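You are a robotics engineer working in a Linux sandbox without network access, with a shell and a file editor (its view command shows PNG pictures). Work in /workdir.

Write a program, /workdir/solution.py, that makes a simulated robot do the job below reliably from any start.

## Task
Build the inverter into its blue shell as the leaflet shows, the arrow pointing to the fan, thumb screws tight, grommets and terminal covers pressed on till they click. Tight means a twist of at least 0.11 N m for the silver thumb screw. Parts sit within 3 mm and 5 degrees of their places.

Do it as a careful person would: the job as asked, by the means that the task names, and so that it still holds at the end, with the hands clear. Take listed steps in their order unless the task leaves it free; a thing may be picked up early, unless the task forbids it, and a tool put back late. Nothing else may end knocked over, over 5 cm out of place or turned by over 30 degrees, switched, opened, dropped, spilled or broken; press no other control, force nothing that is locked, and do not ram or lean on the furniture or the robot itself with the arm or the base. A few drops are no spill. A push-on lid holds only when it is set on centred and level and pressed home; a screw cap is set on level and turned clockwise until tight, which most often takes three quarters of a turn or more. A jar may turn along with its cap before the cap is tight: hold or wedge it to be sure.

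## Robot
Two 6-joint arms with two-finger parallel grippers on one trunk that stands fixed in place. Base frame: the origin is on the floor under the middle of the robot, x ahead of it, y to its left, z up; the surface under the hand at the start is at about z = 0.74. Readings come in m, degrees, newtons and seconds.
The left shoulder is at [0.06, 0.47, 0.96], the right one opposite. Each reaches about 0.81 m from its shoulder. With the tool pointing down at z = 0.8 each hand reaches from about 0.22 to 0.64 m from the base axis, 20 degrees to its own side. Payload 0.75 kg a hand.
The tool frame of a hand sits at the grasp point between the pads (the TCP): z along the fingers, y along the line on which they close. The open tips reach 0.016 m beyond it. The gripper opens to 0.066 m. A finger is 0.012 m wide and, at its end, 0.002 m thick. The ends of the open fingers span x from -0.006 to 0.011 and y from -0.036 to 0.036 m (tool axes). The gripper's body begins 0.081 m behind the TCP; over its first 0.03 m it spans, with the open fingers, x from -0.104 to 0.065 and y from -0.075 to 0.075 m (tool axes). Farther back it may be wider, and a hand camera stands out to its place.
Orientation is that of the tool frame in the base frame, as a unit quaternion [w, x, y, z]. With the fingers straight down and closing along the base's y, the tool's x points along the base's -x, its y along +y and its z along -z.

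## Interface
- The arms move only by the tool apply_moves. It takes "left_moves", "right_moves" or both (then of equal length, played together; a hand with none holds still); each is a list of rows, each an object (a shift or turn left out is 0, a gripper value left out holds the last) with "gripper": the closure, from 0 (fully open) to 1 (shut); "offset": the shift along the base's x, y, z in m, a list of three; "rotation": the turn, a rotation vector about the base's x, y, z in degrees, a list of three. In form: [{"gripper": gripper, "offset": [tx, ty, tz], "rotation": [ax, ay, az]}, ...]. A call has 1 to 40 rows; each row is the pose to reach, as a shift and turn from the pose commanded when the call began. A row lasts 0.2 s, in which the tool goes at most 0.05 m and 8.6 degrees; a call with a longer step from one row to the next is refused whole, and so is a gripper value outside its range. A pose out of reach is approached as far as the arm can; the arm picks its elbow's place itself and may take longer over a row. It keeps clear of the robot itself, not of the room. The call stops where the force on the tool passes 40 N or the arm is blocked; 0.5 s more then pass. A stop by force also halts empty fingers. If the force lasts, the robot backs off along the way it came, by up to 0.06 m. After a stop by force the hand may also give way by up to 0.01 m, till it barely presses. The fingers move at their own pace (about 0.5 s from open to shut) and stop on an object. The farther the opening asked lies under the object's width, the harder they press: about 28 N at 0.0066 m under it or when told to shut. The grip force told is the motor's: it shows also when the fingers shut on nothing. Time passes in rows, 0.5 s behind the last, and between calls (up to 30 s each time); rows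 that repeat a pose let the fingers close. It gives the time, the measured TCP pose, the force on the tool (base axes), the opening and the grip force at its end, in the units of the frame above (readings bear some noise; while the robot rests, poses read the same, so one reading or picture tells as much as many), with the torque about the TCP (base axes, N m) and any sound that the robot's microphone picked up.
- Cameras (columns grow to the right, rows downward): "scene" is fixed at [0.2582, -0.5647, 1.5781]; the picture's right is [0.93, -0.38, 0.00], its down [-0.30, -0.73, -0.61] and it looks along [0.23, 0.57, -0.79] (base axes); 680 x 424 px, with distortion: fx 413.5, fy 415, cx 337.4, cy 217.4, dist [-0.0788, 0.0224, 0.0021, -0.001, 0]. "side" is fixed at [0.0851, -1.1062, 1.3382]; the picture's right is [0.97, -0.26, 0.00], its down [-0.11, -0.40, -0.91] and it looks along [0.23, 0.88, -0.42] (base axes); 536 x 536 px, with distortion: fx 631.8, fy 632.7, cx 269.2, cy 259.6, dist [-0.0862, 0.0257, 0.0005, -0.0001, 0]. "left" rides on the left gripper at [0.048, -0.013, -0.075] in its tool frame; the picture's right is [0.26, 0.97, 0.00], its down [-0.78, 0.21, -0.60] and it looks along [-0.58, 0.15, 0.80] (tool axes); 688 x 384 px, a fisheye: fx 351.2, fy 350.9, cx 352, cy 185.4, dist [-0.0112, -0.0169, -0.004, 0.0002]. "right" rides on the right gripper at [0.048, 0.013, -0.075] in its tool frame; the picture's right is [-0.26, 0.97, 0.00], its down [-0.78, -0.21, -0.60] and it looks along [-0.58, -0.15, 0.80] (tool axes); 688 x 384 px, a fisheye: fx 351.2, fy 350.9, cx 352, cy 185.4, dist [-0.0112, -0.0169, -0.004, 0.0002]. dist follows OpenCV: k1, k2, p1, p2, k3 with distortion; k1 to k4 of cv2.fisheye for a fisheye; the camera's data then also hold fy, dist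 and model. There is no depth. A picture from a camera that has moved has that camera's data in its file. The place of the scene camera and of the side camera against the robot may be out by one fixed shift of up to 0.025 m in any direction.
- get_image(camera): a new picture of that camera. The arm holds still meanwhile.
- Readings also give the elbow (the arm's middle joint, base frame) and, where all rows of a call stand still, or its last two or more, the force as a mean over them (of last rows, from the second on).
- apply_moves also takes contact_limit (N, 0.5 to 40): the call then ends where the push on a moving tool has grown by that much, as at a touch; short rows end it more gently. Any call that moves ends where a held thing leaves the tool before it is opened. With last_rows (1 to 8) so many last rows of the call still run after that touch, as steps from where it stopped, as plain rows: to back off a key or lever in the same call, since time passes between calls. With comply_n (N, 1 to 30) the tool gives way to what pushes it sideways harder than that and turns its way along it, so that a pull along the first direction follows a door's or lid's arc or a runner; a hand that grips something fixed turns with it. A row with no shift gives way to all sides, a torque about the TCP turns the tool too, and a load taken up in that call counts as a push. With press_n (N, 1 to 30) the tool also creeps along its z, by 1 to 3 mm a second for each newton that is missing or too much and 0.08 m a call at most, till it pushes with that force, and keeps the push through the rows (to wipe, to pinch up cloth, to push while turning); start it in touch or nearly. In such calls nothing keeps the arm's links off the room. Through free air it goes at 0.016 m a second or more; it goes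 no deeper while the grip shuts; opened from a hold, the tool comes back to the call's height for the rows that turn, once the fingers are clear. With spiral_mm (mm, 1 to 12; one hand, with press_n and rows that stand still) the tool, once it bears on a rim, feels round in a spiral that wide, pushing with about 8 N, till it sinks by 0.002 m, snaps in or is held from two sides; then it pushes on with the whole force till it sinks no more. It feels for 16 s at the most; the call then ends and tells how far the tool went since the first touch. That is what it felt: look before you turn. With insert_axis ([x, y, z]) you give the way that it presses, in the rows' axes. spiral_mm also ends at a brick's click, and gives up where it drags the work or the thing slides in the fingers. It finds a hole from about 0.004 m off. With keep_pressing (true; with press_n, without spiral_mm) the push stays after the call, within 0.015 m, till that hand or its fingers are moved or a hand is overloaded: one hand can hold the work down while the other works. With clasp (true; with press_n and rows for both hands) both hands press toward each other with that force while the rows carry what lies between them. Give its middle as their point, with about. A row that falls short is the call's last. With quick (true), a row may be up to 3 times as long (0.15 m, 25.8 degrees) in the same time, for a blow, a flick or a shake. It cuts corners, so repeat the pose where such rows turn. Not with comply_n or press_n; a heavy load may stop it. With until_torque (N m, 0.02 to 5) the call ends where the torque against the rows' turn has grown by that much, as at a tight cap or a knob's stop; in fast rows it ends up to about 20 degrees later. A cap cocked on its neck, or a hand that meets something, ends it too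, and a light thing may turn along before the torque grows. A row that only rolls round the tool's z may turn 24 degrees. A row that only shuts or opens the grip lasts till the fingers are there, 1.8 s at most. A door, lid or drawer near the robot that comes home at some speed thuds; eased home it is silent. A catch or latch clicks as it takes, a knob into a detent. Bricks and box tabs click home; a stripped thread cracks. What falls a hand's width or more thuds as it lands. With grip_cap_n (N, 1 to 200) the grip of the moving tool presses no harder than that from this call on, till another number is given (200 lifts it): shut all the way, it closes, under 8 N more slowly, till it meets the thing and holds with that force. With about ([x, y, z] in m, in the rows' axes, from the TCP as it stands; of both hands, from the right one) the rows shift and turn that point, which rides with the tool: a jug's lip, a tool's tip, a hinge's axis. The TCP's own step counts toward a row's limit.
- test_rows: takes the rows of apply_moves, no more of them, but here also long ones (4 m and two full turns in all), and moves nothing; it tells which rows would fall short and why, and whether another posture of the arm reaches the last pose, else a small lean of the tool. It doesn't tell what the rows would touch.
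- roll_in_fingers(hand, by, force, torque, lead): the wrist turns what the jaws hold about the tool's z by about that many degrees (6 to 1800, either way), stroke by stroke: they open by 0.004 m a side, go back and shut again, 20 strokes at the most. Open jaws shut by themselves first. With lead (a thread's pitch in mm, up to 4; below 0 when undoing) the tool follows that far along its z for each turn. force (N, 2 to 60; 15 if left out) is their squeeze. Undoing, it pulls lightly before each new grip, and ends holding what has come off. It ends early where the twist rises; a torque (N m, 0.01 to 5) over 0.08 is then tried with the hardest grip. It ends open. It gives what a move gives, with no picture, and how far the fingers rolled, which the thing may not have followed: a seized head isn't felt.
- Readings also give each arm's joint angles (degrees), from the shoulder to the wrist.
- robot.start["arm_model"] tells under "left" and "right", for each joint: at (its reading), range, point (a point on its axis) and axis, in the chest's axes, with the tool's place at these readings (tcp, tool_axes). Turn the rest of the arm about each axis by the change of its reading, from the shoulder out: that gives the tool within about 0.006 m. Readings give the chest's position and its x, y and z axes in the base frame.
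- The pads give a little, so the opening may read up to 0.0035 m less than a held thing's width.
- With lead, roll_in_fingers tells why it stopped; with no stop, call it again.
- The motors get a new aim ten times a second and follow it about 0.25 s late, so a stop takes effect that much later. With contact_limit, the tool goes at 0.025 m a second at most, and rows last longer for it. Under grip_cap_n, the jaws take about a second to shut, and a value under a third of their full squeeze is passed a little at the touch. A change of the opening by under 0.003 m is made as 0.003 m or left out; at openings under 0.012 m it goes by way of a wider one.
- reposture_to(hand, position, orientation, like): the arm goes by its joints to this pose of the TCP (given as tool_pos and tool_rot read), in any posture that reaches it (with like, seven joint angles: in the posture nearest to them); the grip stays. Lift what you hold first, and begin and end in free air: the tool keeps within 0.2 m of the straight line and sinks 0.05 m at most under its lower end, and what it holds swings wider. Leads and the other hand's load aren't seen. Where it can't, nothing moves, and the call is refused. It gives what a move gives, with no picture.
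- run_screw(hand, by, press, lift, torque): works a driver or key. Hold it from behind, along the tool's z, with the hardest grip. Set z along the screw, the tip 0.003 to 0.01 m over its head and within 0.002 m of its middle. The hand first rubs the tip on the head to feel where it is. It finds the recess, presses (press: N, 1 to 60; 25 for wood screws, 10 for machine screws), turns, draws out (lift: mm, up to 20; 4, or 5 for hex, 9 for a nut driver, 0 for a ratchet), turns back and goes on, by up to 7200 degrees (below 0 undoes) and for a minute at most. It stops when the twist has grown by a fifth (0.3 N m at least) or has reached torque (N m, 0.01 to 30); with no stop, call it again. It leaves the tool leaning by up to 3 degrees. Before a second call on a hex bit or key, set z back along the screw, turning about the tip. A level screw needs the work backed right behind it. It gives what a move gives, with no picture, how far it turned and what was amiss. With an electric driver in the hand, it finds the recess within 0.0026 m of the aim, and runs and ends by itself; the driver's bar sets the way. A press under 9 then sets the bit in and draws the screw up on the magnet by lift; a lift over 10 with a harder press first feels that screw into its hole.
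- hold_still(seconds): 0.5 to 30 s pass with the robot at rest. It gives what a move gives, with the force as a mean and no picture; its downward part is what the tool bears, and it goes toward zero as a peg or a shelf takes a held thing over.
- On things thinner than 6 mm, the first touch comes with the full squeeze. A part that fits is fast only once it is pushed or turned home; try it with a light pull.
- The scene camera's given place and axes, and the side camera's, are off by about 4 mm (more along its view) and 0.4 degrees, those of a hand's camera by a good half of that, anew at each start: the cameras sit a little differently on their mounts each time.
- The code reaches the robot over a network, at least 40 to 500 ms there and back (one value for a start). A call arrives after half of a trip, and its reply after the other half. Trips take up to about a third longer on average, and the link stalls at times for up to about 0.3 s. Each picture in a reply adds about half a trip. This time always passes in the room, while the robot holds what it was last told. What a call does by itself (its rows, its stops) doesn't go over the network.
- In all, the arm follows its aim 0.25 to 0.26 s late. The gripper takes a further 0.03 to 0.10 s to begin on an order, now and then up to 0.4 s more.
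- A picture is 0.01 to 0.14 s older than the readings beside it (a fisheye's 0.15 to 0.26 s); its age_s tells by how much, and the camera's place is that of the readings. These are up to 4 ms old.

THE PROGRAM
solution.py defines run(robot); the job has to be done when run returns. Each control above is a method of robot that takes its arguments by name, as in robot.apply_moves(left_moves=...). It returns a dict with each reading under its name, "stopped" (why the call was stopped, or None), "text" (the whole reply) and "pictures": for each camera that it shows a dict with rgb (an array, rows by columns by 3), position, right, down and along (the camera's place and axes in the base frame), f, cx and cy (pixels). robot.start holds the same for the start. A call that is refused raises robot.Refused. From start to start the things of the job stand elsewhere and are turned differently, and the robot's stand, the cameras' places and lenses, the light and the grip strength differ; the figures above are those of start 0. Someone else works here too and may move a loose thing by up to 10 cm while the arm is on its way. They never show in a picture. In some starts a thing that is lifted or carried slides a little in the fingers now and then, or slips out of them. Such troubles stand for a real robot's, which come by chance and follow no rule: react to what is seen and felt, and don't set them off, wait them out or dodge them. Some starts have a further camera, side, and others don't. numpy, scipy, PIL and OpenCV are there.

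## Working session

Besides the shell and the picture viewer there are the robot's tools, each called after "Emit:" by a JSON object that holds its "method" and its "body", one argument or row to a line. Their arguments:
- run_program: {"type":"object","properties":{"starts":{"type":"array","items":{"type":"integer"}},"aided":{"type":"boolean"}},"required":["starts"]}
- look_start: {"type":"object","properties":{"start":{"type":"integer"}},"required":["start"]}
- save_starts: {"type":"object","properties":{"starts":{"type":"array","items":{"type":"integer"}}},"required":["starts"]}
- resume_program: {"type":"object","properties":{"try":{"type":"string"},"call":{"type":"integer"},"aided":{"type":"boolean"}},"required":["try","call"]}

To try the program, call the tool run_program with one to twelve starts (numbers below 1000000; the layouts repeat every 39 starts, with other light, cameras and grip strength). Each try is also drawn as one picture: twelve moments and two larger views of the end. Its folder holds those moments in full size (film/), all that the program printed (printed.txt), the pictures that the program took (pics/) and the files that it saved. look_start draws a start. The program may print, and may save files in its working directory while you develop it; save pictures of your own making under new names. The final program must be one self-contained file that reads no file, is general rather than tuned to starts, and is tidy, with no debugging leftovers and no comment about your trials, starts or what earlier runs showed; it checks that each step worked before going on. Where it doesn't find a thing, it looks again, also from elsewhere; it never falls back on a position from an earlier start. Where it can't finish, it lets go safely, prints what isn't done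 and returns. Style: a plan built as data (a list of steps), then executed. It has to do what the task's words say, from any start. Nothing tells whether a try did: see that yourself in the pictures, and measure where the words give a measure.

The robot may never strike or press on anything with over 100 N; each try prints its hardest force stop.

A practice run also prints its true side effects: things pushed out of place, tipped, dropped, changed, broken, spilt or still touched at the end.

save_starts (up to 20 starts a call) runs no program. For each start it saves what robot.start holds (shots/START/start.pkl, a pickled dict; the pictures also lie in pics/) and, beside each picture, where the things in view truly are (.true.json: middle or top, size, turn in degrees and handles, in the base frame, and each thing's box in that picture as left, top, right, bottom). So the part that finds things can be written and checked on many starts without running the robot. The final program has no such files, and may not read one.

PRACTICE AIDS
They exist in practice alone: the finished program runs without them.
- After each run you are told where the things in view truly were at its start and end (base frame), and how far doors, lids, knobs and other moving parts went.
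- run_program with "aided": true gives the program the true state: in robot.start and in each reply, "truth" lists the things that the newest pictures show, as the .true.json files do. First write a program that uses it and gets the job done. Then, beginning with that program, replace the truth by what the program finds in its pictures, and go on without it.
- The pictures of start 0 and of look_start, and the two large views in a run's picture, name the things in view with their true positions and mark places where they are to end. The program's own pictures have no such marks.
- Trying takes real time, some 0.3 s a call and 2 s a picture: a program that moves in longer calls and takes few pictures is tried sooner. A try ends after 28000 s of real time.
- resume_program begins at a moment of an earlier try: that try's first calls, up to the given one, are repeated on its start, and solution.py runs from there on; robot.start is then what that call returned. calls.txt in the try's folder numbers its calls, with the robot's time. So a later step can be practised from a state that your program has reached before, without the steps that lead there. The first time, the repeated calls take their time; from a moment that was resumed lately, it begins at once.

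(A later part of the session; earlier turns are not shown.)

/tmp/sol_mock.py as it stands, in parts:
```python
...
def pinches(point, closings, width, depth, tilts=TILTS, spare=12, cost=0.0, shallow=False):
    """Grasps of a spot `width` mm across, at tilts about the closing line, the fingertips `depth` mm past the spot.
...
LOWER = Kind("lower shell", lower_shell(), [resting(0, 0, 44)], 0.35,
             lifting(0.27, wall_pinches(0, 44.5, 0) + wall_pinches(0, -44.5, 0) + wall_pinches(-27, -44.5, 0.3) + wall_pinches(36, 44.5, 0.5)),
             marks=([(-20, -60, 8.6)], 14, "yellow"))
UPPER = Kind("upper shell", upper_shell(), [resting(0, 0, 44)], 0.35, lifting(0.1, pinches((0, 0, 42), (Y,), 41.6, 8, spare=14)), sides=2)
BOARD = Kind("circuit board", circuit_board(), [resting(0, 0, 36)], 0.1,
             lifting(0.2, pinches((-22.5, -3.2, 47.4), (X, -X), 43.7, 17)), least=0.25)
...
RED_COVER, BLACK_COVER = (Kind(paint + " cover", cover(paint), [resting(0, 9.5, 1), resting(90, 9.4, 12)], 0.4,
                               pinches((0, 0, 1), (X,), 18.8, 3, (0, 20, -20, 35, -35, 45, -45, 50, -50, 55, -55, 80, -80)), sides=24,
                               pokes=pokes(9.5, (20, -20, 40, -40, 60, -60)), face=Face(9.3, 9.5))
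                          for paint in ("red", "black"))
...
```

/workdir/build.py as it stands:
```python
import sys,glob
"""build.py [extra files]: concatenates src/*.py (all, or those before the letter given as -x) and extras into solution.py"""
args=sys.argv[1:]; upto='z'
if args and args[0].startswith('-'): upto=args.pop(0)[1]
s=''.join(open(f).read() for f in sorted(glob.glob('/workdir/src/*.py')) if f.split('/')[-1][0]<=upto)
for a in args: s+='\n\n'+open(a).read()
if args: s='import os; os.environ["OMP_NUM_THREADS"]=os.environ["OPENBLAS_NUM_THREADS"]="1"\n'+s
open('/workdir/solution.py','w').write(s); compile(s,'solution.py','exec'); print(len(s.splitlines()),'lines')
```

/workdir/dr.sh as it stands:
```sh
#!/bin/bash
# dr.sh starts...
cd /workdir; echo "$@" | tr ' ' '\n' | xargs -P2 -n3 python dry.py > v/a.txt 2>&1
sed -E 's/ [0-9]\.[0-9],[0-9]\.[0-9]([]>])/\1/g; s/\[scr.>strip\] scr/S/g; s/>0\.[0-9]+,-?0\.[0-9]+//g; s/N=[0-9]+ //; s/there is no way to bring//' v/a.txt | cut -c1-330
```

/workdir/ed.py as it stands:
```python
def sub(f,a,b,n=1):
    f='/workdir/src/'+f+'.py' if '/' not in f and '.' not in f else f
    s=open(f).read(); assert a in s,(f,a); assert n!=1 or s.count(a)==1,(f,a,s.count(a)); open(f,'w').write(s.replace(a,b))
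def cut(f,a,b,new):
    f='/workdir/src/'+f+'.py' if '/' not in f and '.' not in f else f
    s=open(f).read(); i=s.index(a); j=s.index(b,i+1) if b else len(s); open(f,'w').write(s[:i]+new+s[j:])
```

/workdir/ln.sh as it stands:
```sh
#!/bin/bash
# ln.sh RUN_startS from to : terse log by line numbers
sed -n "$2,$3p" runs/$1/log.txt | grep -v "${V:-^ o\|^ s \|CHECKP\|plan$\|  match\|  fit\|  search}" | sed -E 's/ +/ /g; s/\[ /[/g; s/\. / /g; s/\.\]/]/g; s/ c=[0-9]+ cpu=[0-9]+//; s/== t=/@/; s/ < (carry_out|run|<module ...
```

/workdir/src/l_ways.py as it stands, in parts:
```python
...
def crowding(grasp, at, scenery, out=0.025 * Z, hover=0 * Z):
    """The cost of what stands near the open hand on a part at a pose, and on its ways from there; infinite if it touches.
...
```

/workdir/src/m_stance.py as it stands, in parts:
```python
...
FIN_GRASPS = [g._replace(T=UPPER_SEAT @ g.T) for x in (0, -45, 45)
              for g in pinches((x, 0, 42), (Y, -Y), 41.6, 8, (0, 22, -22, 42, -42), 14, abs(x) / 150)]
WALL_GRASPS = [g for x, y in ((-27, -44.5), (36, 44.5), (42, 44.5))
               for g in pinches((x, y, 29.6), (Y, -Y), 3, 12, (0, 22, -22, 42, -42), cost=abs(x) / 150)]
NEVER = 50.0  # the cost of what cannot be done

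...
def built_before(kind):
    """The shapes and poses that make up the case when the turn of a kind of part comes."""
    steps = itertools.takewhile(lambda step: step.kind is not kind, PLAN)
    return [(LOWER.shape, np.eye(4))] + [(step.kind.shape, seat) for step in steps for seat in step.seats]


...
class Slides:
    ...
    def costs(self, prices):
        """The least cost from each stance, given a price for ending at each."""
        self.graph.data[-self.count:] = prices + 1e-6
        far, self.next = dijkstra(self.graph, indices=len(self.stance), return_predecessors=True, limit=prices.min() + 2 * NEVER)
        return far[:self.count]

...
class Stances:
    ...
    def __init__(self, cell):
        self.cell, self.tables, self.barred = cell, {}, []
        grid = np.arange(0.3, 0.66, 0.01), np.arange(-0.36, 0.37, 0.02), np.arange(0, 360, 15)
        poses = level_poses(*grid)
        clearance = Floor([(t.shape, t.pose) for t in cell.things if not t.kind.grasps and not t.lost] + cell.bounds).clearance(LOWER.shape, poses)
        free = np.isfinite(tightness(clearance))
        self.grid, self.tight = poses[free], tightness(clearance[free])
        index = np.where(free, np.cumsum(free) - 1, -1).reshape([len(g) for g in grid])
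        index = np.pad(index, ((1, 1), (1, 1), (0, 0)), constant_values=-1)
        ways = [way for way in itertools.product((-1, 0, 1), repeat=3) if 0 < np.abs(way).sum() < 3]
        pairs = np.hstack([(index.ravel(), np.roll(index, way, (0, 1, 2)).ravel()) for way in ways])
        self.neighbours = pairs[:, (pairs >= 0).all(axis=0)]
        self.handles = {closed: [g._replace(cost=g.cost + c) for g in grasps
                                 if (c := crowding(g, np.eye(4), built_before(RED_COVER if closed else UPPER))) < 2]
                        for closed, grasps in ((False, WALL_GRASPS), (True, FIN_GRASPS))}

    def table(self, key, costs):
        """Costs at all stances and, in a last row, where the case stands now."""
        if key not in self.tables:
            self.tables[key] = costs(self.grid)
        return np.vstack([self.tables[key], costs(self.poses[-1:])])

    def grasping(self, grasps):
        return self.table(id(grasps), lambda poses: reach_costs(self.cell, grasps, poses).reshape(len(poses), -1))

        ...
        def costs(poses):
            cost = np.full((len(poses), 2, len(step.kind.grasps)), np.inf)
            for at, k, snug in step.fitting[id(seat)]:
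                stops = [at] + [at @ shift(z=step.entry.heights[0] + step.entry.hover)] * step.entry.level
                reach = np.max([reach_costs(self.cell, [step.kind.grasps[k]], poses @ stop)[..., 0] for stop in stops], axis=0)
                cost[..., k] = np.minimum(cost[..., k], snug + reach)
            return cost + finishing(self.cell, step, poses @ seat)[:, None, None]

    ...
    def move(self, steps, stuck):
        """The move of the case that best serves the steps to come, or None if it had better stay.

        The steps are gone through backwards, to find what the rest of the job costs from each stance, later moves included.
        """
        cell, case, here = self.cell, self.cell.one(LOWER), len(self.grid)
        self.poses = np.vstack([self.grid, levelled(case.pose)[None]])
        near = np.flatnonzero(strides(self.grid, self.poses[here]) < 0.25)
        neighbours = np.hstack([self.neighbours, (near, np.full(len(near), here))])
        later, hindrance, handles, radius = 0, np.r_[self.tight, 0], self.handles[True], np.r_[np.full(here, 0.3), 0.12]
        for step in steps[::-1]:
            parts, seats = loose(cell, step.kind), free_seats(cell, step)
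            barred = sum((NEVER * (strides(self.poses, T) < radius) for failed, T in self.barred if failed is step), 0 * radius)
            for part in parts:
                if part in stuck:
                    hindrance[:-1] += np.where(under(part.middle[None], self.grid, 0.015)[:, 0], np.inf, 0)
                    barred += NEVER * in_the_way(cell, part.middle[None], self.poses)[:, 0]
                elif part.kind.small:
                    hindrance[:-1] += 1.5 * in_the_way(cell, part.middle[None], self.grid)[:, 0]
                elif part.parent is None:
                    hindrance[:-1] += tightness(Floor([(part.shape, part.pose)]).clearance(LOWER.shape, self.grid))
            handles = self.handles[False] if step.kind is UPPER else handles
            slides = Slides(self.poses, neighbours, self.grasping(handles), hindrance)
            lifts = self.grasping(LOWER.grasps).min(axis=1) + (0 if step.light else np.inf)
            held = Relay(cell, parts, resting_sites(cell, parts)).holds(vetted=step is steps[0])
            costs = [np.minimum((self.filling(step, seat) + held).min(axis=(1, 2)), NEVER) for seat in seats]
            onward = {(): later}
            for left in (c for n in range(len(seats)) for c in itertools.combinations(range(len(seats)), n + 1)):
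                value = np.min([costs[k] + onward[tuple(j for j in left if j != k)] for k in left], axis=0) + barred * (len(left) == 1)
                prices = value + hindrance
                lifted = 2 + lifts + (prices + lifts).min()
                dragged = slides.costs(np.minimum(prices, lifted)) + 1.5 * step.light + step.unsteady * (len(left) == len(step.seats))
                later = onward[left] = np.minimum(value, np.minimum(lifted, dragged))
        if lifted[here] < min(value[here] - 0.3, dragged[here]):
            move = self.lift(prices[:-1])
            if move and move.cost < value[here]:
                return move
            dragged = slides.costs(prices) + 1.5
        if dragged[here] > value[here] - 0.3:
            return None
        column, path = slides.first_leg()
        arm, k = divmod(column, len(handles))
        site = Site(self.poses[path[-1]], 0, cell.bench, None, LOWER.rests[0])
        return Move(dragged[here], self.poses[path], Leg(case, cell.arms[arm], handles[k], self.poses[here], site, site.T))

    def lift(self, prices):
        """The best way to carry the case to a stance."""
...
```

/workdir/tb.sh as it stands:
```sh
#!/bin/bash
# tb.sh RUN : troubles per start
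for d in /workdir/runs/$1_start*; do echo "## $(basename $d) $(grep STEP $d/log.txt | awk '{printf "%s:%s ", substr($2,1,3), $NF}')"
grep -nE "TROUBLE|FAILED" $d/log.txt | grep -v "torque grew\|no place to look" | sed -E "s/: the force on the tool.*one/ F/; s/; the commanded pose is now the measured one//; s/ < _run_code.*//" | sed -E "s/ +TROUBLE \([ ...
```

View /workdir/v/see.png

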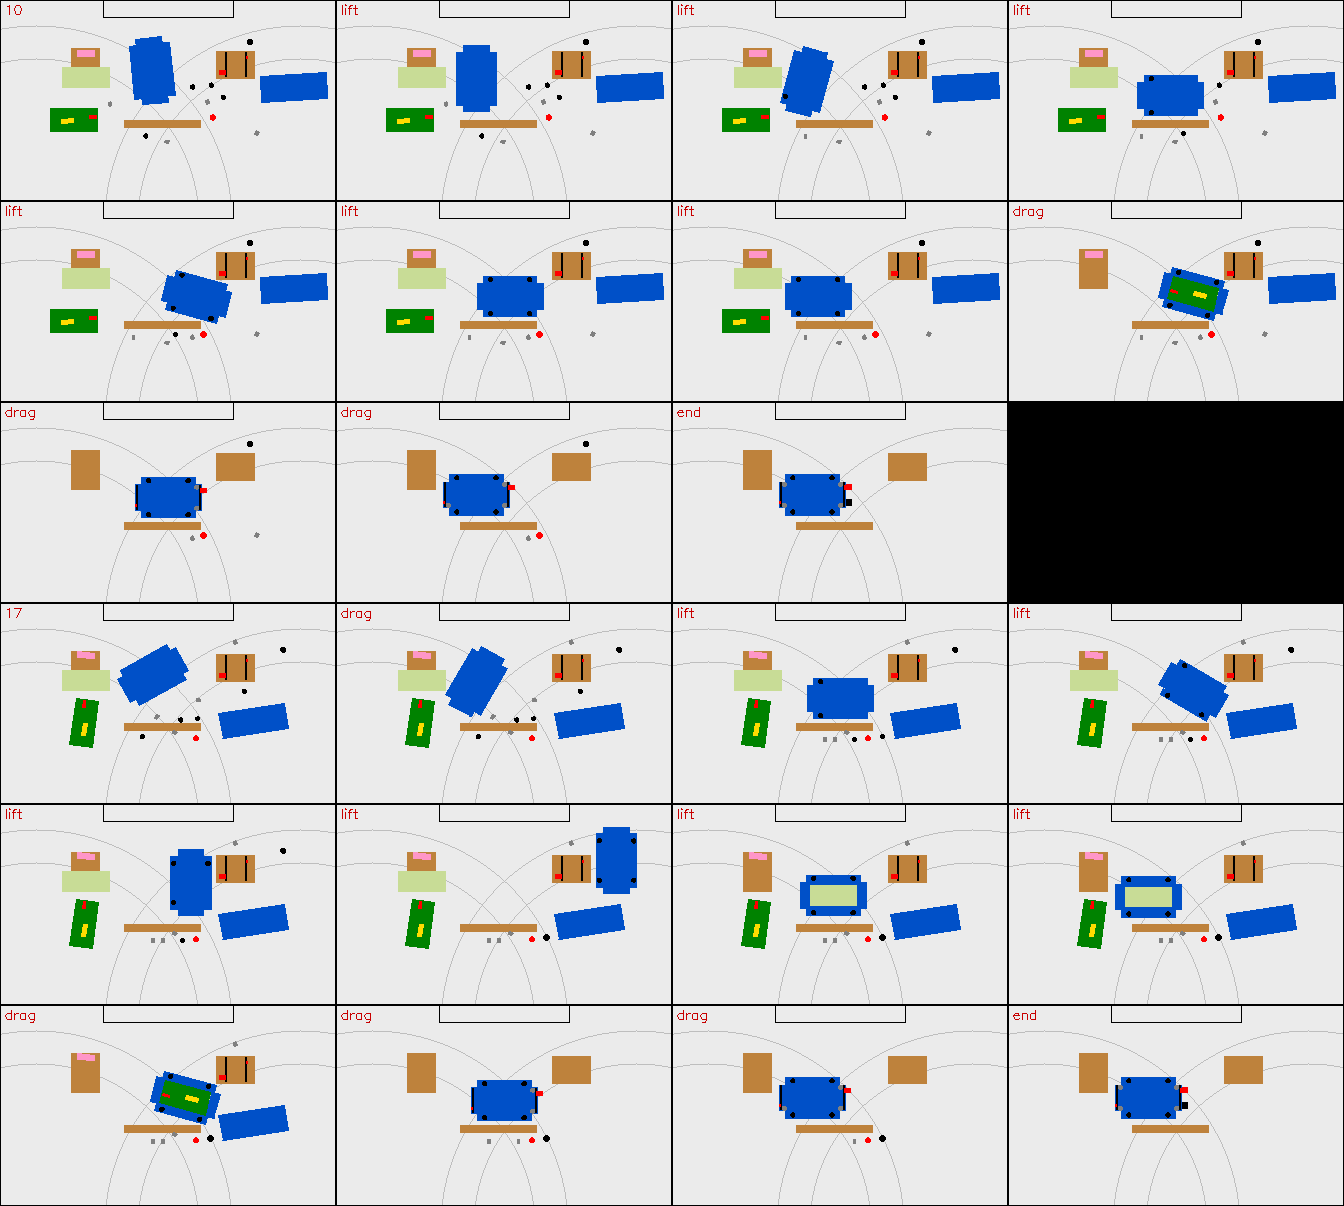

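```bash
cd /workdir && python - <<'E'
from ed import *
sub('src/m_stance.py','''NEVER = 50.0''','''END_GRASPS = [g for x in (0, -62, 62) for y in (-44.5, 44.5) for g in pinches((x, y, 29.6), (Y, -Y), 3, 12, (0, 25, -25, 45, -45), cost=abs(x) / 100)]
NEVER = 50.0''')
cut('src/m_stance.py','        self.handles = {','    def table','''        self.handles = {kind: [g._replace(cost=g.cost + c) for g in grasps if (c := crowding(g, np.eye(4), built_before(kind))) < 2]
                        for kind, grasps in ((BOARD, END_GRASPS), (UPPER, WALL_GRASPS), (BLACK_COVER, FIN_GRASPS))}

''')
sub('src/m_stance.py','later, hindrance, handles, radius = 0, np.r_[self.tight, 0], self.handles[True], np.r_[np.full(here, 0.3), 0.12]',
 'later, hindrance, handles, radius = 0, np.r_[self.tight, 0], None, np.r_[np.full(here, 0.3), 0.12]')
sub('src/m_stance.py','handles = self.handles[False] if step.kind is UPPER else handles','handles = self.handles.get(step.kind, handles)')
sub('src/m_stance.py','lifts = self.grasping(LOWER.grasps).min(axis=1) + (0 if step.light else np.inf)','lifts = self.grasping(LOWER.grasps).reshape(here + 1, 2, -1).min(axis=2) + (0 if step.light else np.inf)')
sub('src/m_stance.py','''                lifted = 2 + lifts + (prices + lifts).min()
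''','''                landed = (prices[:, None] + lifts).min(axis=0)
                lifted = 2 + (lifts + np.minimum(landed, landed[::-1] + 2 + lifts.sum(axis=1).min())).min(axis=1)
''')
sub('src/m_stance.py','''            move = self.lift(prices[:-1])
            if move and move.cost < value[here]:
                return move
            dragged = slides.costs(prices) + 1.5
''','''            move, dragged = self.lift(prices[:-1]), slides.costs(prices) + 1.5
            if move and move.cost < min(value[here], dragged[here] + 2):
                return move
''')
E
python build.py exp/hook.py; ./dr.sh 10 4 25 17 29 37 >/dev/null; cut -c1-1000 v/a.txt;  ./tb.sh 047 | awk '/start95/,/start99/' | cut -c1-150 | head -14;  ./tb.sh 047 | awk '/start82/,/start84/' | cut -c1-150 | head -24
```

```text
3351 lines
17 159 N=2797 45s worst=1.7 <dragL 0.57,0.10/150 0.8,0.9> groL [groR>0.38,0.03 0.1,0.1] groL [groR>0.38,-0.15 0.4,0.6] [scrL>0.36,0.06 0.1,0.1] [groR*>0.36,-0.05 0.6,0.6] [scrR>0.36,0.02 0.1,0.1] [sheL>0.51,0.00/90 0.6,0.5] groR <dragR 0.55,-0.08/45 0.3,0.3> [groL>0.38,-0.15 0.4,1.0] groR <dragR 0.53,0.08/75 0.9,1.3> linL cirL30 <dragL 0.52,-0.06/75 1.2,2.6> [padL>0.47,0.10 0.8,0.8] [padR>0.57,-0.40 2.1,1.1] theR-15 fanR-20:0.2,1.4 [endR>0.47,0.10 1.6,1.3] outL-30 uppR30 scrL55:0.5,1.7 [scrR>0.51,-0.29 0.1,0.1] scrR45 [scrR*>0.36,-0.05 0.2,0.2] [scrR*>0.36,0.06 0.9,0.6] NOWAY <dragR 0.51,0.00/90 0.6,0.9> scrR55:0.4,1.2 <dragL 0.52,0.10/90 0.9,0.6> [scrL>0.51,0.41 0.1,0.1] scrL45 redR-50 blaR-45
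10 157 N=2797 49s worst=2.7 <dragL 0.57,0.10/180 0.8,0.8> groL [scrL>0.36,0.13 0.0,0.0] [sheL>0.56,0.12/165 0.6,0.4] [groR>0.38,0.03 0.1,0.1] groL [groR>0.38,-0.02 0.1,0.1] [sheL>0.51,0.02/90 0.5,0.5] groR [scrR>0.36,-0.08 0.0,0.0] <dragR 0.56,-0.04/15 0.8,0.9> groR:1.5,0.2 <dragR 0.53,0.08/75 0.9,1.3> linL cirL30 [covR>0.38,-0.12 0.0,0.0] <dragL 0.52,-0.06/75 1.2,2.6> [padL>0.47,0.10 0.8,0.8] [padR>0.45,-0.25 2.1,1.4] theR-15 fanR-20:0.2,1.4 [endR>0.47,0.10 1.6,1.3] outL-30 uppR30 scrR55 scrR55:0.6,1.0 <dragR 0.51,0.00/90 0.6,0.9> scrR55:2.7,1.2 <dragL 0.52,0.10/90 0.9,0.6> [scrL>0.51,0.41 0.2,0.1] scrL45 redR-50 blaR-45
29 193 N=3099 41s worst=34.2 [covR>0.50,-0.02 0.1,0.1] groL groL [sheL>0.55,0.14/-135 0.1,0.1] groL [sheL>0.52,0.10/-45 0.2,0.7] groL [sheL>0.51,0.12/15 0.4,0.3] linL cirL15 [padL>0.38,0.33 2.1,0.8] theL fanR-40:1.0,1.8 [endR>0.32,-0.12 0.1,0.3] outL-30 [sheR>0.35,-0.15 0.0,0.0] uppL30:34.2,0.3 scrL55 [scrR>0.36,-0.08 0.0,0.0] scrR45 [scrL>0.36,-0.08 0.1,0.2] <dragL 0.51,0.14/90 0.6,0.3> [scrL>0.40,0.34 0.0,0.0] scrL55 [scrR>0.36,-0.12 0.0,0.0] scrL45 redR-45 blaR45
4 195 N=3099 44s worst=2.9 groL groL [sheL>0.46,0.14/90 0.0,0.0] [groL>0.57,0.25 0.3,0.3] groL [groL>0.57,0.25 0.4,0.3] groL linL [scrR>0.33,-0.12 0.0,0.0] [scrR>0.40,-0.15 1.1,0.1] [covR>0.32,-0.02 0.0,0.0] [sheL>0.47,0.04/75 0.0,0.0] cirL30 theL15 (rt20 0.2,0.2,0.0) fanR [endR>0.38,-0.10 0.1,0.2] outL-20 uppR30:0.3,2.9 scrL55 scrR55 <dragL 0.46,0.20/90 0.9,0.3> [scrL>0.36,0.37 0.1,0.1] scrL55 [scrR*>0.36,-0.08 1.4,0.5] scrR55:0.4,1.2 redR45 blaR45
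37 218 N=3230 41s worst=1.6 groL groL [sheL>0.47,0.16/-90 0.0,0.0] groL [groL>0.57,0.30 0.1,0.1] groL linL [sheL>0.51,0.12/15 0.0,0.0] cirL15 [padL>0.45,0.28 0.6,0.6] theL fanR40:1.0,1.6 [endR>0.42,-0.05 0.2,0.2] outL-30 [scrR>0.47,-0.08 0.0,0.0] [sheR>0.35,-0.10 0.0,0.0] uppL30 scrR45 scrR45 <dragL 0.49,0.14/90 0.6,0.2> scrL55:1.1,0.9 [scrL*>0.36,-0.05 0.7,0.4] scrL55 redR45 blaR45
25 197 N=3099 42s worst=2.9 groL groL [groL>0.32,0.30 0.1,0.1] groL [sheL>0.48,0.14/90 0.1,0.1] [groL>0.57,0.25 1.4,0.8] groL linL [scrR>0.33,-0.12 0.1,0.0] [covR>0.32,-0.02 0.7,0.4] [sheL>0.47,0.04/75 0.0,0.0] cirL30 theL15 (rt20 0.2,0.2,0.0) fanR [endR>0.32,0.05 0.1,0.1] outL-10 uppR30:0.3,2.9 scrR45 scrL55:2.8,1.0 <dragL 0.50,0.20/60 0.5,0.5> [scrL>0.44,0.37 0.0,0.0] scrL55:0.4,1.0 [scrL*>0.36,-0.08 0.4,0.2] scrR45 <dragL 0.49,0.14/90 0.2,0.2> redR-45 blaR-50
## 047_start95 gro:1500 lin:1635 cir:1727 the:1865 fan:1947 out:2049 upp:2233 thu:3330 red:3413 bla:3513 
294: grommet is nowhere to be seen @put_down<shift_part<set_aside<stand_case<
587: circuit board is not where it was @sight<close_in<pick<fetch<
1059: no way to bring the thumb screw @fetch< +1076 +1093 +1109 +1126 +1143
1144:FAILED thumb screw enough
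## 047_start99 gro:842 lin:886 cir:1047 the:1089 fan:1149 out:1238 the:1964 the:2605 the:3161 the:3718 the:4275 
## 047_start82 gro:702 lin:749 cir:947 the:1073 fan:1160 out:1284 upp:1470 thu:2698 red:2780 bla:3332 
308: thumb screw is not where it was @sight<close_in<pick<shift_part<set_aside<stand_case<
463: a place is out of the right arm's reach @reach<line<close_in<pick<shift_part<set_aside<set_aside<sta
807: no way to bring the thumb screw @fetch< +851
972: case is not where it was @approach<push_on<
1004: right hand was stopped in row 19 (right hand): the held thing left the tool @go<travel<approach<ins
1130: no way to bring the black cover @fetch<
1149: black cover is not where it was @sight<close_in<pick<shift_part<set_aside<<genexpr><fetch<
1180: black cover is not where it was @sight<close_in<pick<shift_part<set_aside<stand_case<
1212: black cover is not where it was @sight<close_in<pick<shift_part<fetch<
1213:FAILED black cover enough
## 047_start84 gro:880 lin:930 cir:1417 the:1909 fan:2395 out:2508 the:2987 upp:3125 thu:4234 
```

```bash
cd /workdir && grep -A14 "take up\[" runs/047_start107/log.txt | grep "take up\|bring up\|TROUBLE" | cut -c1-150 | head; V="CHECKP\|plan$\|  fit\|  match\|  search\|^ s \|^ o" W=170 ./ln.sh 047_start95 1035 1080 | tail -22; V="CHECKP\|plan$\|  fit\|  match\|  search\|^ s " W=150 ./ln.sh 047_start82 955 1030
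```

```text
== t=1320 c=663 cpu=159 take up[ 409. -155.  761.] y94 t0 right tilt 0 w 41.6 q [ 41.   36.7  88.6   2.1  57.4 -48.4]
== t=1343 c=674 cpu=161 bring up to bench [ 350. -150.  740.] q [ 46.6  31.3  99.1   2.   52.7 -38.5]
== t=1360 c=685 cpu=164 take up[ 349. -151.  761.] y90 t0 left tilt 30 w 41.6 q [ 61.2  65.2  38.3  18.9  50.1 143.2]
== t=1383 c=696 cpu=165 bring up to seat [508.1 107.  770.4] q [ 48.7  45.3  70.9 -30.7  53.7 -98.2]
   TROUBLE ('the left hand was stopped in row 4 (left hand): the force on the tool passed its limit at 40 N (the readings are from after the stop); th
   TROUBLE ('the left hand was stopped in row 5 (left hand): the force on the tool passed its limit at 40 N (the readings are from after the stop); th
== t=1388 c=699 cpu=166 bring up to bench [375. 400. 740.] q [ -5.3  20.4 128.   43.7  42.7  50.1]
== t=1420 c=717 cpu=171 take up[375. 399. 761.] y90 t0 left tilt -15 w 41.6 q [   4.3   16.7  128.1   26.    36.  -106.2]
== t=1438 c=725 cpu=172 bring up to seat [508.4 106.8 770.4] q [ 43.8  48.8  59.8 -13.2  63.1  65.5]
== t=1522 c=771 cpu=179 take up[508. 106. 791.] y16 t0 left tilt -15 w 41.6 q [ 44.   49.2  59.2 -13.7  63.6  65.9]
 head [0.2 -0.3 3.2] TO[0 0.5 3.6] y19 t0
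 wind 280 False got 279 gap 13.3 moved [-1.2 -1.4 -1 ]
 head [0.2 -0.3 2.7] TO[0 0.5 2.6] y7 t0
 wind 280 False got 280 gap 13.3 moved [-1 -0.9 0 ]
 head [0.2 -0.2 2.2] TO[0 0.5 2.6] y2 t0
 wind 280 False got 280 gap 13.1 moved [-0.6 -1.2 0.1]
 head [0.1 -0.1 1.7] TO[0 1.5 1.6] y-2 t0
 !! 3076.3 stopped in row 14 (right hand): the torque grew by the amount asked
 TROUBLE ('the right hand was stopped in row 14 (right hand): the torque grew by the amount asked',) @ play < wind < tighten
 wind 280 True got 254 gap 13.3 moved [-0.8 -0.6 -0.5]
 head [0.4 -0.7 0.5] TO[0 1.5 1.6] y27 t0
 !! 3102.4 fingers rolled: 30.0 | strokes: 2 | stopped: the twist at the wrist rose to the torque asked for
 bears True
 TROUBLE ('there is no way to bring ',) @ fetch
 located low[492 -24 776] y90 t0 -> low[491 -24 776] y90 t0 true[496 -20 769] y90 t0
@3118 slide to [0.5 0 ] 90 3
@3118 take low[491 -24 776] y90 t0 left tilt 22 w 41.6 q [40.9 54.3 51.8 16.7 60.1 124.2]
 shut 41.6 [0.4 0.2 -0.4 0.3 -0.2 0.1] low[491 -24 776] y90 t0 true[496 -20 769] y90 t0
 located low[516 33 776] y89 t0 -> low[516 33 776] y89 t0 true[520 38 769] y90 t0
 slid low[516 33 776] y89 t0 true[520 38 769] y90 t0
 TROUBLE ('there is no way to bring ',) @ fetch
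 located low[516 33 776] y89 t0 -> low[516 33 776] y89 t0 true[520 38 769] y90 t0
 sunk True [-0.9 -0.3 4.2 -0.5 0.1 -0.5] F [1.2 2.8 1.2] gap 17.7
 !! 2765.4 heard: snap
 press 25 5/7:1.8 15/15:-1.7 20/25:-1.4 8/14:-1.2 True
 o333 r strip:0.98/0.4 rack:0.62/0.7 red:0.88/2.1 gro2:0.84/1.7 | low:0.38(350) fan:0.15(87) scr1:0.23(109) scr2:0.38(48) gro1:0.12(25)
STEP red cover 2780
@2780 take blk[350 -151 749] y15 t0 right tilt 45 w 18.8 q [64.7 52.6 78.5 -36.8 80.9 -36.1]
 o334 r blk:0.70/0.7 rack:0.79/0.8 | 
 o335 r blk:0.83/0.8 rack:0.85/0.3 | 
 shut 17.9 [-0.7 -0.1 -0.5 0 -0.1 -0.3] blk[350 -152 749] y-150 t0 true[352 -152 749] y-20 t0
 o336 r blk:0.97/0.6 rack:0.80/0.7 | 
 inhand 17.9 [0.1 -0.3 0.4 -1.7 0.2 0 ]
@2804 bring blk to seat [372.2 145.6 785.4] q [70.7 60.4 53.1 -47 37.1 93.2]
 o337 r blk:0.67/0.2 strip:1.00/1.2 gro1:0.60/1.5 | low:0.14(556) fan:0.00(49) scr2:0.42(19)
 TROUBLE ('the case is not where it was',) @ approach < push_on
@2811 put back blk [0.1 -0.4 0.2 -2 0.1 0 ]
@2811 bring blk to bench [435 -15 749.4] q [63 52.8 75.6 -58.4 45.5 105.8]
 o338 r blk:0.70/0.2 low:0.82/0.9 rack:0.60/0.3 gro2:0.87/0.3 | 
 o339 r blk:0.72/0.1 low:0.44/0.4 rack:0.79/0.6 gro2:0.66/0.3 | 
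 entered 0.0 [-1.4 1 0.2 -0.3 0.5 -0.5] F [-2.8 -5.6 0.9] gap 17.9
 o340 r blk:0.75/0.1 low:0.53/0.3 rack:0.48/0.3 gro2:0.66/0.3 | 
 sunk True [-1.2 1.1 0.3 -0.3 0.6 -0.4] F [-2.8 -5.6 0.9] gap 17.9
@2830 seek blk
 o341 l low:0.84/0.9 strip:0.78/0.4 rack:0.65/0.6 red:0.71/0.7 scr1:0.93/0.9 scr2:1.00/1.0 gro2:0.97/0.7 | fan:0.13(23)
@2839 inspect black cover [433.2 -10.7 749.4] -0.0
 o342 l low:0.90/0.3 strip:0.98/0.2 rack:0.75/0.2 gro2:0.98/0.3 | 
 -> blk[433 -11 749] y90 t90 true[435 -11 750] y-90 t90
 sought blk[433 -11 749] y90 t90 true[435 -11 750] y-90 t90
 o343 l low:0.74/1.1 strip:0.95/1.0 fan:0.88/1.1 scr0:0.70/1.0 scr2:1.00/1.1 gro1:0.69/1.1 gro2:0.98/1.1 gro3:0.81/1.0 | 
 located low[503 158 776] y17 t0 -> low[503 158 776] y17 t0 true[504 158 769] y18 t0
@2846 take blk[433 -11 749] y90 t90 right tilt -115 w 0 q [54.5 48.7 75.6 -19.1 34 40.9]
 o344 r blk:0.91/0.6 low:0.67/1.2 strip:0.94/0.9 rack:0.60/1.2 fan:0.31/0.9 red:0.62/0.6 | 
 o345 r blk:0.83/0.1 low:0.66/0.3 strip:0.90/0.2 rack:0.65/0.1 | fan:0.16(57) red:0.14(14)
 shut 24.2 [-0.3 0.4 -0.5 0.2 0 -0.3] blk[433 -11 750] y89 t90 true[435 -11 750] y-90 t90
 o346 r blk:0.84/0.7 low:0.71/0.4 strip:0.99/0.1 rack:0.61/0.5 red:0.63/0.3 | fan:0.29(72) scr2:0.00(13)
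 inhand 24.2 [0 0.8 0 2.2 1.8 -1.3]
@2873 bring blk to bench [400 -85 749.4] q [38.2 45.7 83 34.3 52 -99.6]
 !! 2878.8 stopped in row 19 (right hand): the held thing left the tool
 TROUBLE ('the right hand was stopped in row 19 (right hand): the held thing left the tool',) @ play < steer < go < travel < approach < insert < put_d
 o347 l low:0.77/0.9 strip:0.94/1.0 stand:0.99/0.7 fan:0.85/1.0 scr0:0.82/0.9 scr2:1.00/0.9 gro1:0.85/0.9 gro2:0.94/1.0 gro3:0.92/0.9 | 
 located low[503 159 776] y17 t0 -> low[503 158 776] y17 t0 true[504 158 769] y18 t0
@2890 seek blk
 o348 l low:0.84/0.4 strip:0.90/0.3 rack:0.43/0.3 red:0.91/0.4 gro2:0.98/0.3 | fan:0.26(23)
 o349 r low:0.70/1.0 strip:0.92/0.8 rack:0.90/0.7 | 
 o350 r low:0.93/0.6 strip:0.96/0.3 gro2:0.98/0.4 | 
@2910 inspect black cover [382.2 79.4 749.4] -0.0
 o351 r low:0.50/0.7 strip:1.00/0.5 rack:1.00/0.8 fan:0.31/0.5 red:0.70/0.5 gro2:1.00/0.6 | 
 o352 l low:0.59/1.3 strip:0.92/0.9 fan:0.77/0.9 | red:0.43(86) scr1:0.45(103) scr2:0.34(109)
 -> blk lost true[388 87 749] y-54 t180
 o353 l low:0.58/0.8 strip:0.99/0.7 rack:0.66/1.0 fan:0.34/0.7 red:0.72/0.6 scr2:0.83/0.8 | gro2:0.00(18)
@2932 inspect black cover [382.6 80 749.4] -0.0
 o354 l low:0.55/0.8 strip:1.00/0.8 rack:0.98/1.2 fan:0.36/0.7 red:0.74/0.8 scr1:0.80/0.7 gro2:0.75/0.9 | 
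```

View /workdir/v/dry29.png

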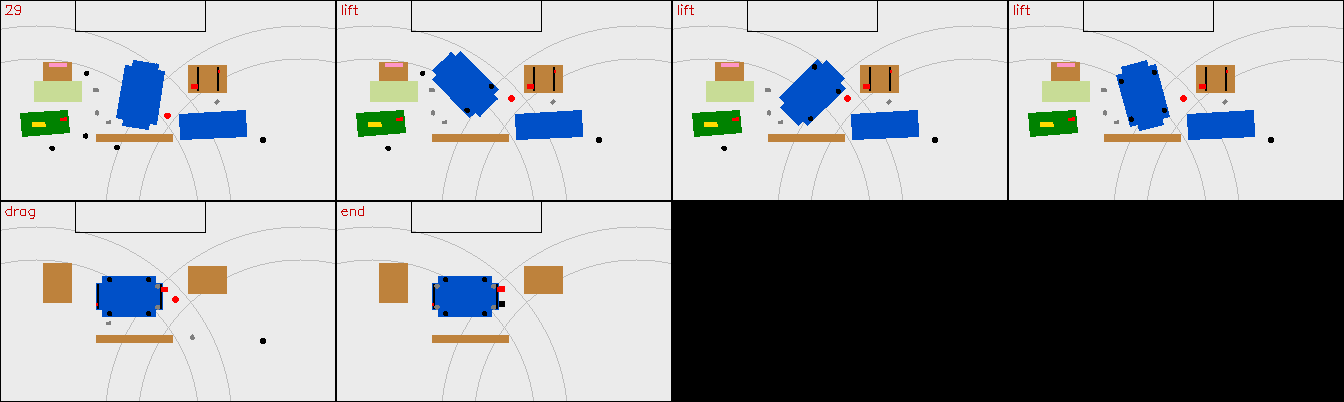

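```bash
cd /workdir && for d in runs/04[0-7]_start*; do awk -v d=$(basename $d) '/^==/{n=$0} /TROUBLE.*(left the tool|left the fingers|turned in the fingers)/{print d, substr(n,4,60), substr($0,12,70)}' $d/log.txt 2>/dev/null; done | sed -E 's/c=[0-9]+ cpu=[0-9]+//; s/ +/ /g' | cut -c1-150; grep -n -A8 "^def cover" src/e_parts.py; grep -n "^TILTS" src/*.py; sed -n 140,184p src/e_parts.py;  V="CHECKP\|plan$\|  fit\|  match\|  search\|^ s \|^ o" W=150 ./ln.sh 047_start82 1030 1215 | cut -c1-130 | head -60
```

```text
040_start12 t=2258 bring scr1 to seat [ 346.5 -168.3 809 ('the right hand was stopped in row 2 (right hand): the held thing lef
040_start12 t=2647 bring scr2 to seat [307.9 21.3 809.4] ('the left hand was stopped in row 7 (left hand): the held thing left 
040_start12 t=3136 bring scr3 to seat [392. 20.9 809.4] ('the left hand was stopped in row 9 (left hand): the held thing left 
040_start12 t=3136 bring scr3 to seat [392. 20.9 809.4] ('the left hand was stopped in row 8 (left hand): the held thing left 
040_start12 t=3136 bring scr3 to seat [392. 20.9 809.4] ('the left hand was stopped in row 6 (left hand): the held thing left 
040_start14 t=1619 bring scr0 to seat [ 409.8 -164.4 808. ('the right hand was stopped in row 9 (right hand): the held thing lef
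040_start21 t=2320 bring scr0 to seat [404.5 182.3 809.1] ('the left hand was stopped in row 5 (left hand): the held thing left 
040_start21 t=2681 bring scr3 to seat [335.4 -16.7 809.1] ('the right hand was stopped in row 9 (right hand): the held thing lef
040_start21 t=3183 bring scr1 to seat [438.4 17.4 809.5] ('the left hand was stopped in row 20 (left hand): the held thing left
040_start25 t=1190 bring scr0 to seat [414.2 -61.6 808.5] ('the right hand was stopped in row 10 (right hand): the held thing le
040_start3 t=3690 bring scr1 to seat [458.8 78.8 809.4] ('the left hand was stopped in row 8 (left hand): the held thing left 
040_start33 t=1589 bring scr3 to seat [399.6 -87. 809.1] ('the right hand was stopped in row 11 (right hand): the held thing le
040_start33 t=2465 bring scr1 to seat [519.4 178.7 808.6] ('the left hand was stopped in row 12 (left hand): the held thing left
040_start7 t=1168 take up[ 300. -388. 762.] y107 t0 righ ('the right hand was stopped in row 5 (right hand): the held thing lef
040_start7 t=1808 bring scr2 to seat [404.5 76.3 809.3] ('the left hand was stopped in row 6 (left hand): the held thing left 
040_start7 t=1808 bring scr2 to seat [404.5 76.3 809.3] ('the left hand was stopped in row 2 (left hand): the held thing left 
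040_start7 t=1808 bring scr2 to seat [404.5 76.3 809.3] ('the left hand was stopped in row 10 (left hand): the held thing left
041_start25 t=1190 bring scr0 to seat [414.2 -60.8 808.5] q ('the right hand was stopped in row 8 (right hand): the held thing lef
041_start25 t=1741 bring scr2 to seat [499.1 142.5 809. ] q ('the left hand was stopped in row 7 (left hand): the held thing left 
041_start25 t=2076 bring scr3 to seat [585.9 260.3 808.6] ('the left hand was stopped in row 8 (left hand): the held thing left 
044_start49 t=1662 take low[551. 100. 770.] y0 t0 left til ('the left hand was stopped in row 3 (left hand): the held thing left 
044_start54 t=992 bring gro1 to seat [275.7 145.9 753.9] q ('the left hand was stopped in row 26 (left hand): the held thing left
044_start54 t=1338 bring gro1 to bench [325. -25. 752.7] ('the left hand was stopped in row 5 (left hand): the held thing left 
044_start70 t=1222 take board[354. 350. 765.] y-90 t0 left ('the left hand was stopped in row 8 (left hand): the held thing left 
044_start73 t=1624 take low[504. 108. 770.] y15 t0 left ti ('the left hand was stopped in row 13 (left hand): the held thing left
044_start73 t=3045 take low[525. 120. 776.] y29 t0 left t ('the right hand was stopped in row 4 (right hand): the held thing lef
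044_start75 t=996 take fan[516. -98. 771.] y180 t2 right t ('the fan end has left the fingers',) @ check_load < pick < fetch < ca
044_start75 t=2600 take low[478. 185. 776.] y29 t0 left t ('the right hand was stopped in row 12 (right hand): the held thing le
047_start82 t=2873 bring blk to bench [400. -85. 749.4] ('the right hand was stopped in row 19 (right hand): the held thing le
047_start88 t=1026 bring low to bench [450. 300. 740.] q [ ('the lower shell has left the fingers',) @ check_load < approach < in
047_start88 t=2115 bring liner to bench [572.8 294. 756.3 ('the liner has left the fingers',) @ check_load < approach < insert <
118:def cover(paint):
119-    return Shape([lathe((0, 0, 0), [(-9.5, 9.4), (9.5, 9.4)], paint)], 1.0)
120-
121-
122-# ---------------------------------------------------------------- what else is on the bench
123-
124-def strip():
125-    """The wooden strip along x, with four small holes and four large ones."""
126-    return Shape([box((-136, 136), (-13, 13), (0, 14), "wood")]
src/e_parts.py:155:TILTS = (0, 15, -15, 30, -30)
    """The stand of the liner (at y = -35) and the pad (at y = 50)."""
    return Shape([box((-50, 50), (-70, 70), (0, 3), "wood"), box((-44, 44), (-55, -15), (3, 15), "wood", drawn=False)]
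                 + [box((a * 12, a * 20), (44, 56), (3, 16), "wood") for a in (1, -1)], 3.0)


def leaflet():
    """The room that the leaflet takes up. Origin in the middle of its foot; it leans back towards +x."""
    return Shape([Solid([(x, y, z) for x, z in ((-10, 0), (140, 270), (200, 0)) for y in (-232, 232)], "any")], 8.0)


# ---------------------------------------------------------------- how things may rest and be held

Rest = namedtuple("Rest", "T lying turns rise lean")  # turns: yaws worth trying; rise, lean: doubt in mm, degrees
Grasp = namedtuple("Grasp", "T width opening cost weight", defaults=[0])  # T: the tool's pose on the part; width (0: unknown), opening in mm
PINCH = np.array([4, 0, 16]) * MM  # the middle of the fingertips' ends, in the tool frame
TILTS = (0, 15, -15, 30, -30)


@dataclass(eq=False)
class Kind:
    """A sort of thing. It is put down in its first rest; a match counts from the score `sure`, a fit from the cover `least`.

    It looks the same from `sides` sides about its z, and with `faces` = 2 also upside down.
    `marks` (some places, their half width, their paint) tell one end from the other where the outline does not.
    `face` is all that can be trusted of a shiny thing seen end on, whose sides mirror what is round it.
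    `fallen` are further rests, into which it gets only once it has been handled.
    """
    name: str
    shape: Shape
    rests: list
    sure: float
    grasps: list = ()
    count: int = 1
    sides: int = 1
    faces: int = 1
    marks: tuple = None
    pokes: list = ()
    least: float = 0.4
    face: Face = None
    fallen: tuple = ()

    @property
    def small(self):
        return self.shape.radius < 0.02

 -> blk lost true[388 87 749] y-54 t180
@2951 inspect black cover [381 117.5 749.4] -0.0
 -> blk lost true[388 87 749] y-54 t180
@2968 inspect black cover [381.3 118.4 749.4] -0.0
 -> blk lost true[388 87 749] y-54 t180
@3046 inspect black cover [382.6 116.9 749.4] -0.0
 -> blk lost true[388 87 749] y-54 t180
@3063 inspect black cover [387 182 749.4] -0.0
 -> blk lost true[388 87 749] y-54 t180
@3074 inspect black cover [383.1 82.8 749.4] -0.0
 -> blk lost true[388 87 749] y-54 t180
@3091 inspect black cover [387.9 200.6 749.4] -0.0
 -> blk lost true[388 87 749] y-54 t180
@3106 inspect black cover [576.2 237.1 749.4] -0.0
 -> blk lost true[388 87 749] y-54 t180
@3119 inspect black cover [390.1 183.1 758.4] 0.009
 -> blk lost true[388 87 749] y-54 t180
@3127 inspect black cover [382 117.1 749.4] -0.0
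 -> blk[384 118 749] y-1 t90 true[388 87 749] y-54 t180
 sought blk[384 118 749] y-1 t90 true[388 87 749] y-54 t180
 TROUBLE ('there is no way to bring the black cover',) @ fetch
 located low[503 159 776] y17 t0 -> low[503 159 776] y17 t0 true[504 158 769] y18 t0
@3152 slide to [0.5 0.2] 15 3
@3152 take low[503 159 776] y17 t0 left tilt 0 w 41.6 q [34 47 62.5 2.1 70.1 53.5]
 shut 41.6 [0.6 0 0.2 -0.2 0 -0.1] low[503 159 776] y17 t0 true[504 158 769] y18 t0
 located low[526 214 776] y16 t0 -> low[526 213 776] y16 t0 true[528 213 769] y16 t0
 slid low[526 213 776] y16 t0 true[528 213 769] y16 t0
@3186 take blk[384 118 749] y-1 t90 left tilt 90 w 0 q [46.1 41.1 86.9 2.3 51.5 61.6]
 TROUBLE ('the black cover is not where it was',) @ sight < close_in < pick < shift_part < set_aside < <genexpr> < fetch
 located low[526 213 776] y16 t0 -> low[526 213 776] y16 t0 true[528 213 769] y16 t0
@3203 seek blk
@3208 inspect black cover [382.7 88 749.4] -0.0
 -> blk lost true[388 87 749] y-54 t180
@3219 inspect black cover [380.8 169.7 749.4] -0.0
 -> blk lost true[388 87 749] y-54 t180
@3245 inspect black cover [383.3 88.2 749.4] -0.0
 -> blk[381 86 749] y89 t90 true[388 87 749] y-54 t180
 sought blk[381 86 749] y89 t90 true[388 87 749] y-54 t180
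@3249 take blk[381 86 749] y89 t90 left tilt 80 w 18.8 q [46.4 48.5 72.2 10 66 -136.1]
 TROUBLE ('the black cover is not where it was',) @ sight < close_in < pick < shift_part < set_aside < stand_case
 located low[526 213 776] y16 t0 -> low[526 213 776] y16 t0 true[528 213 769] y16 t0
@3264 seek blk
@3269 inspect black cover [382.2 87.1 749.4] -0.0
 -> blk[385 87 749] y91 t90 true[388 87 749] y-54 t180
 sought blk[385 87 749] y91 t90 true[388 87 749] y-54 t180
@3277 slide to [0.6 0.1] 15 8
@3277 take low[526 213 776] y16 t0 left tilt 22 w 41.6 q [39.3 31.8 94.9 -24.7 43.3 -105 ]
 shut 41.6 [0 -0.4 0.7 -0.3 0.3 0.2] low[526 213 776] y16 t0 true[528 213 769] y16 t0
 located low[552 70 776] y17 t0 -> low[551 69 776] y17 t0 true[553 70 769] y17 t0
 slid low[551 69 776] y17 t0 true[553 70 769] y17 t0
@3313 take blk[385 87 749] y91 t90 left tilt -80 w 18.8 q [45.3 50 69.4 10 67.4 44.7]
 TROUBLE ('the black cover is not where it was',) @ sight < close_in < pick < shift_part < fetch
FAILED black cover enough
STEP black cover 3332
FINAL up TO[-0.3 -1 0.6] y0 t0
```

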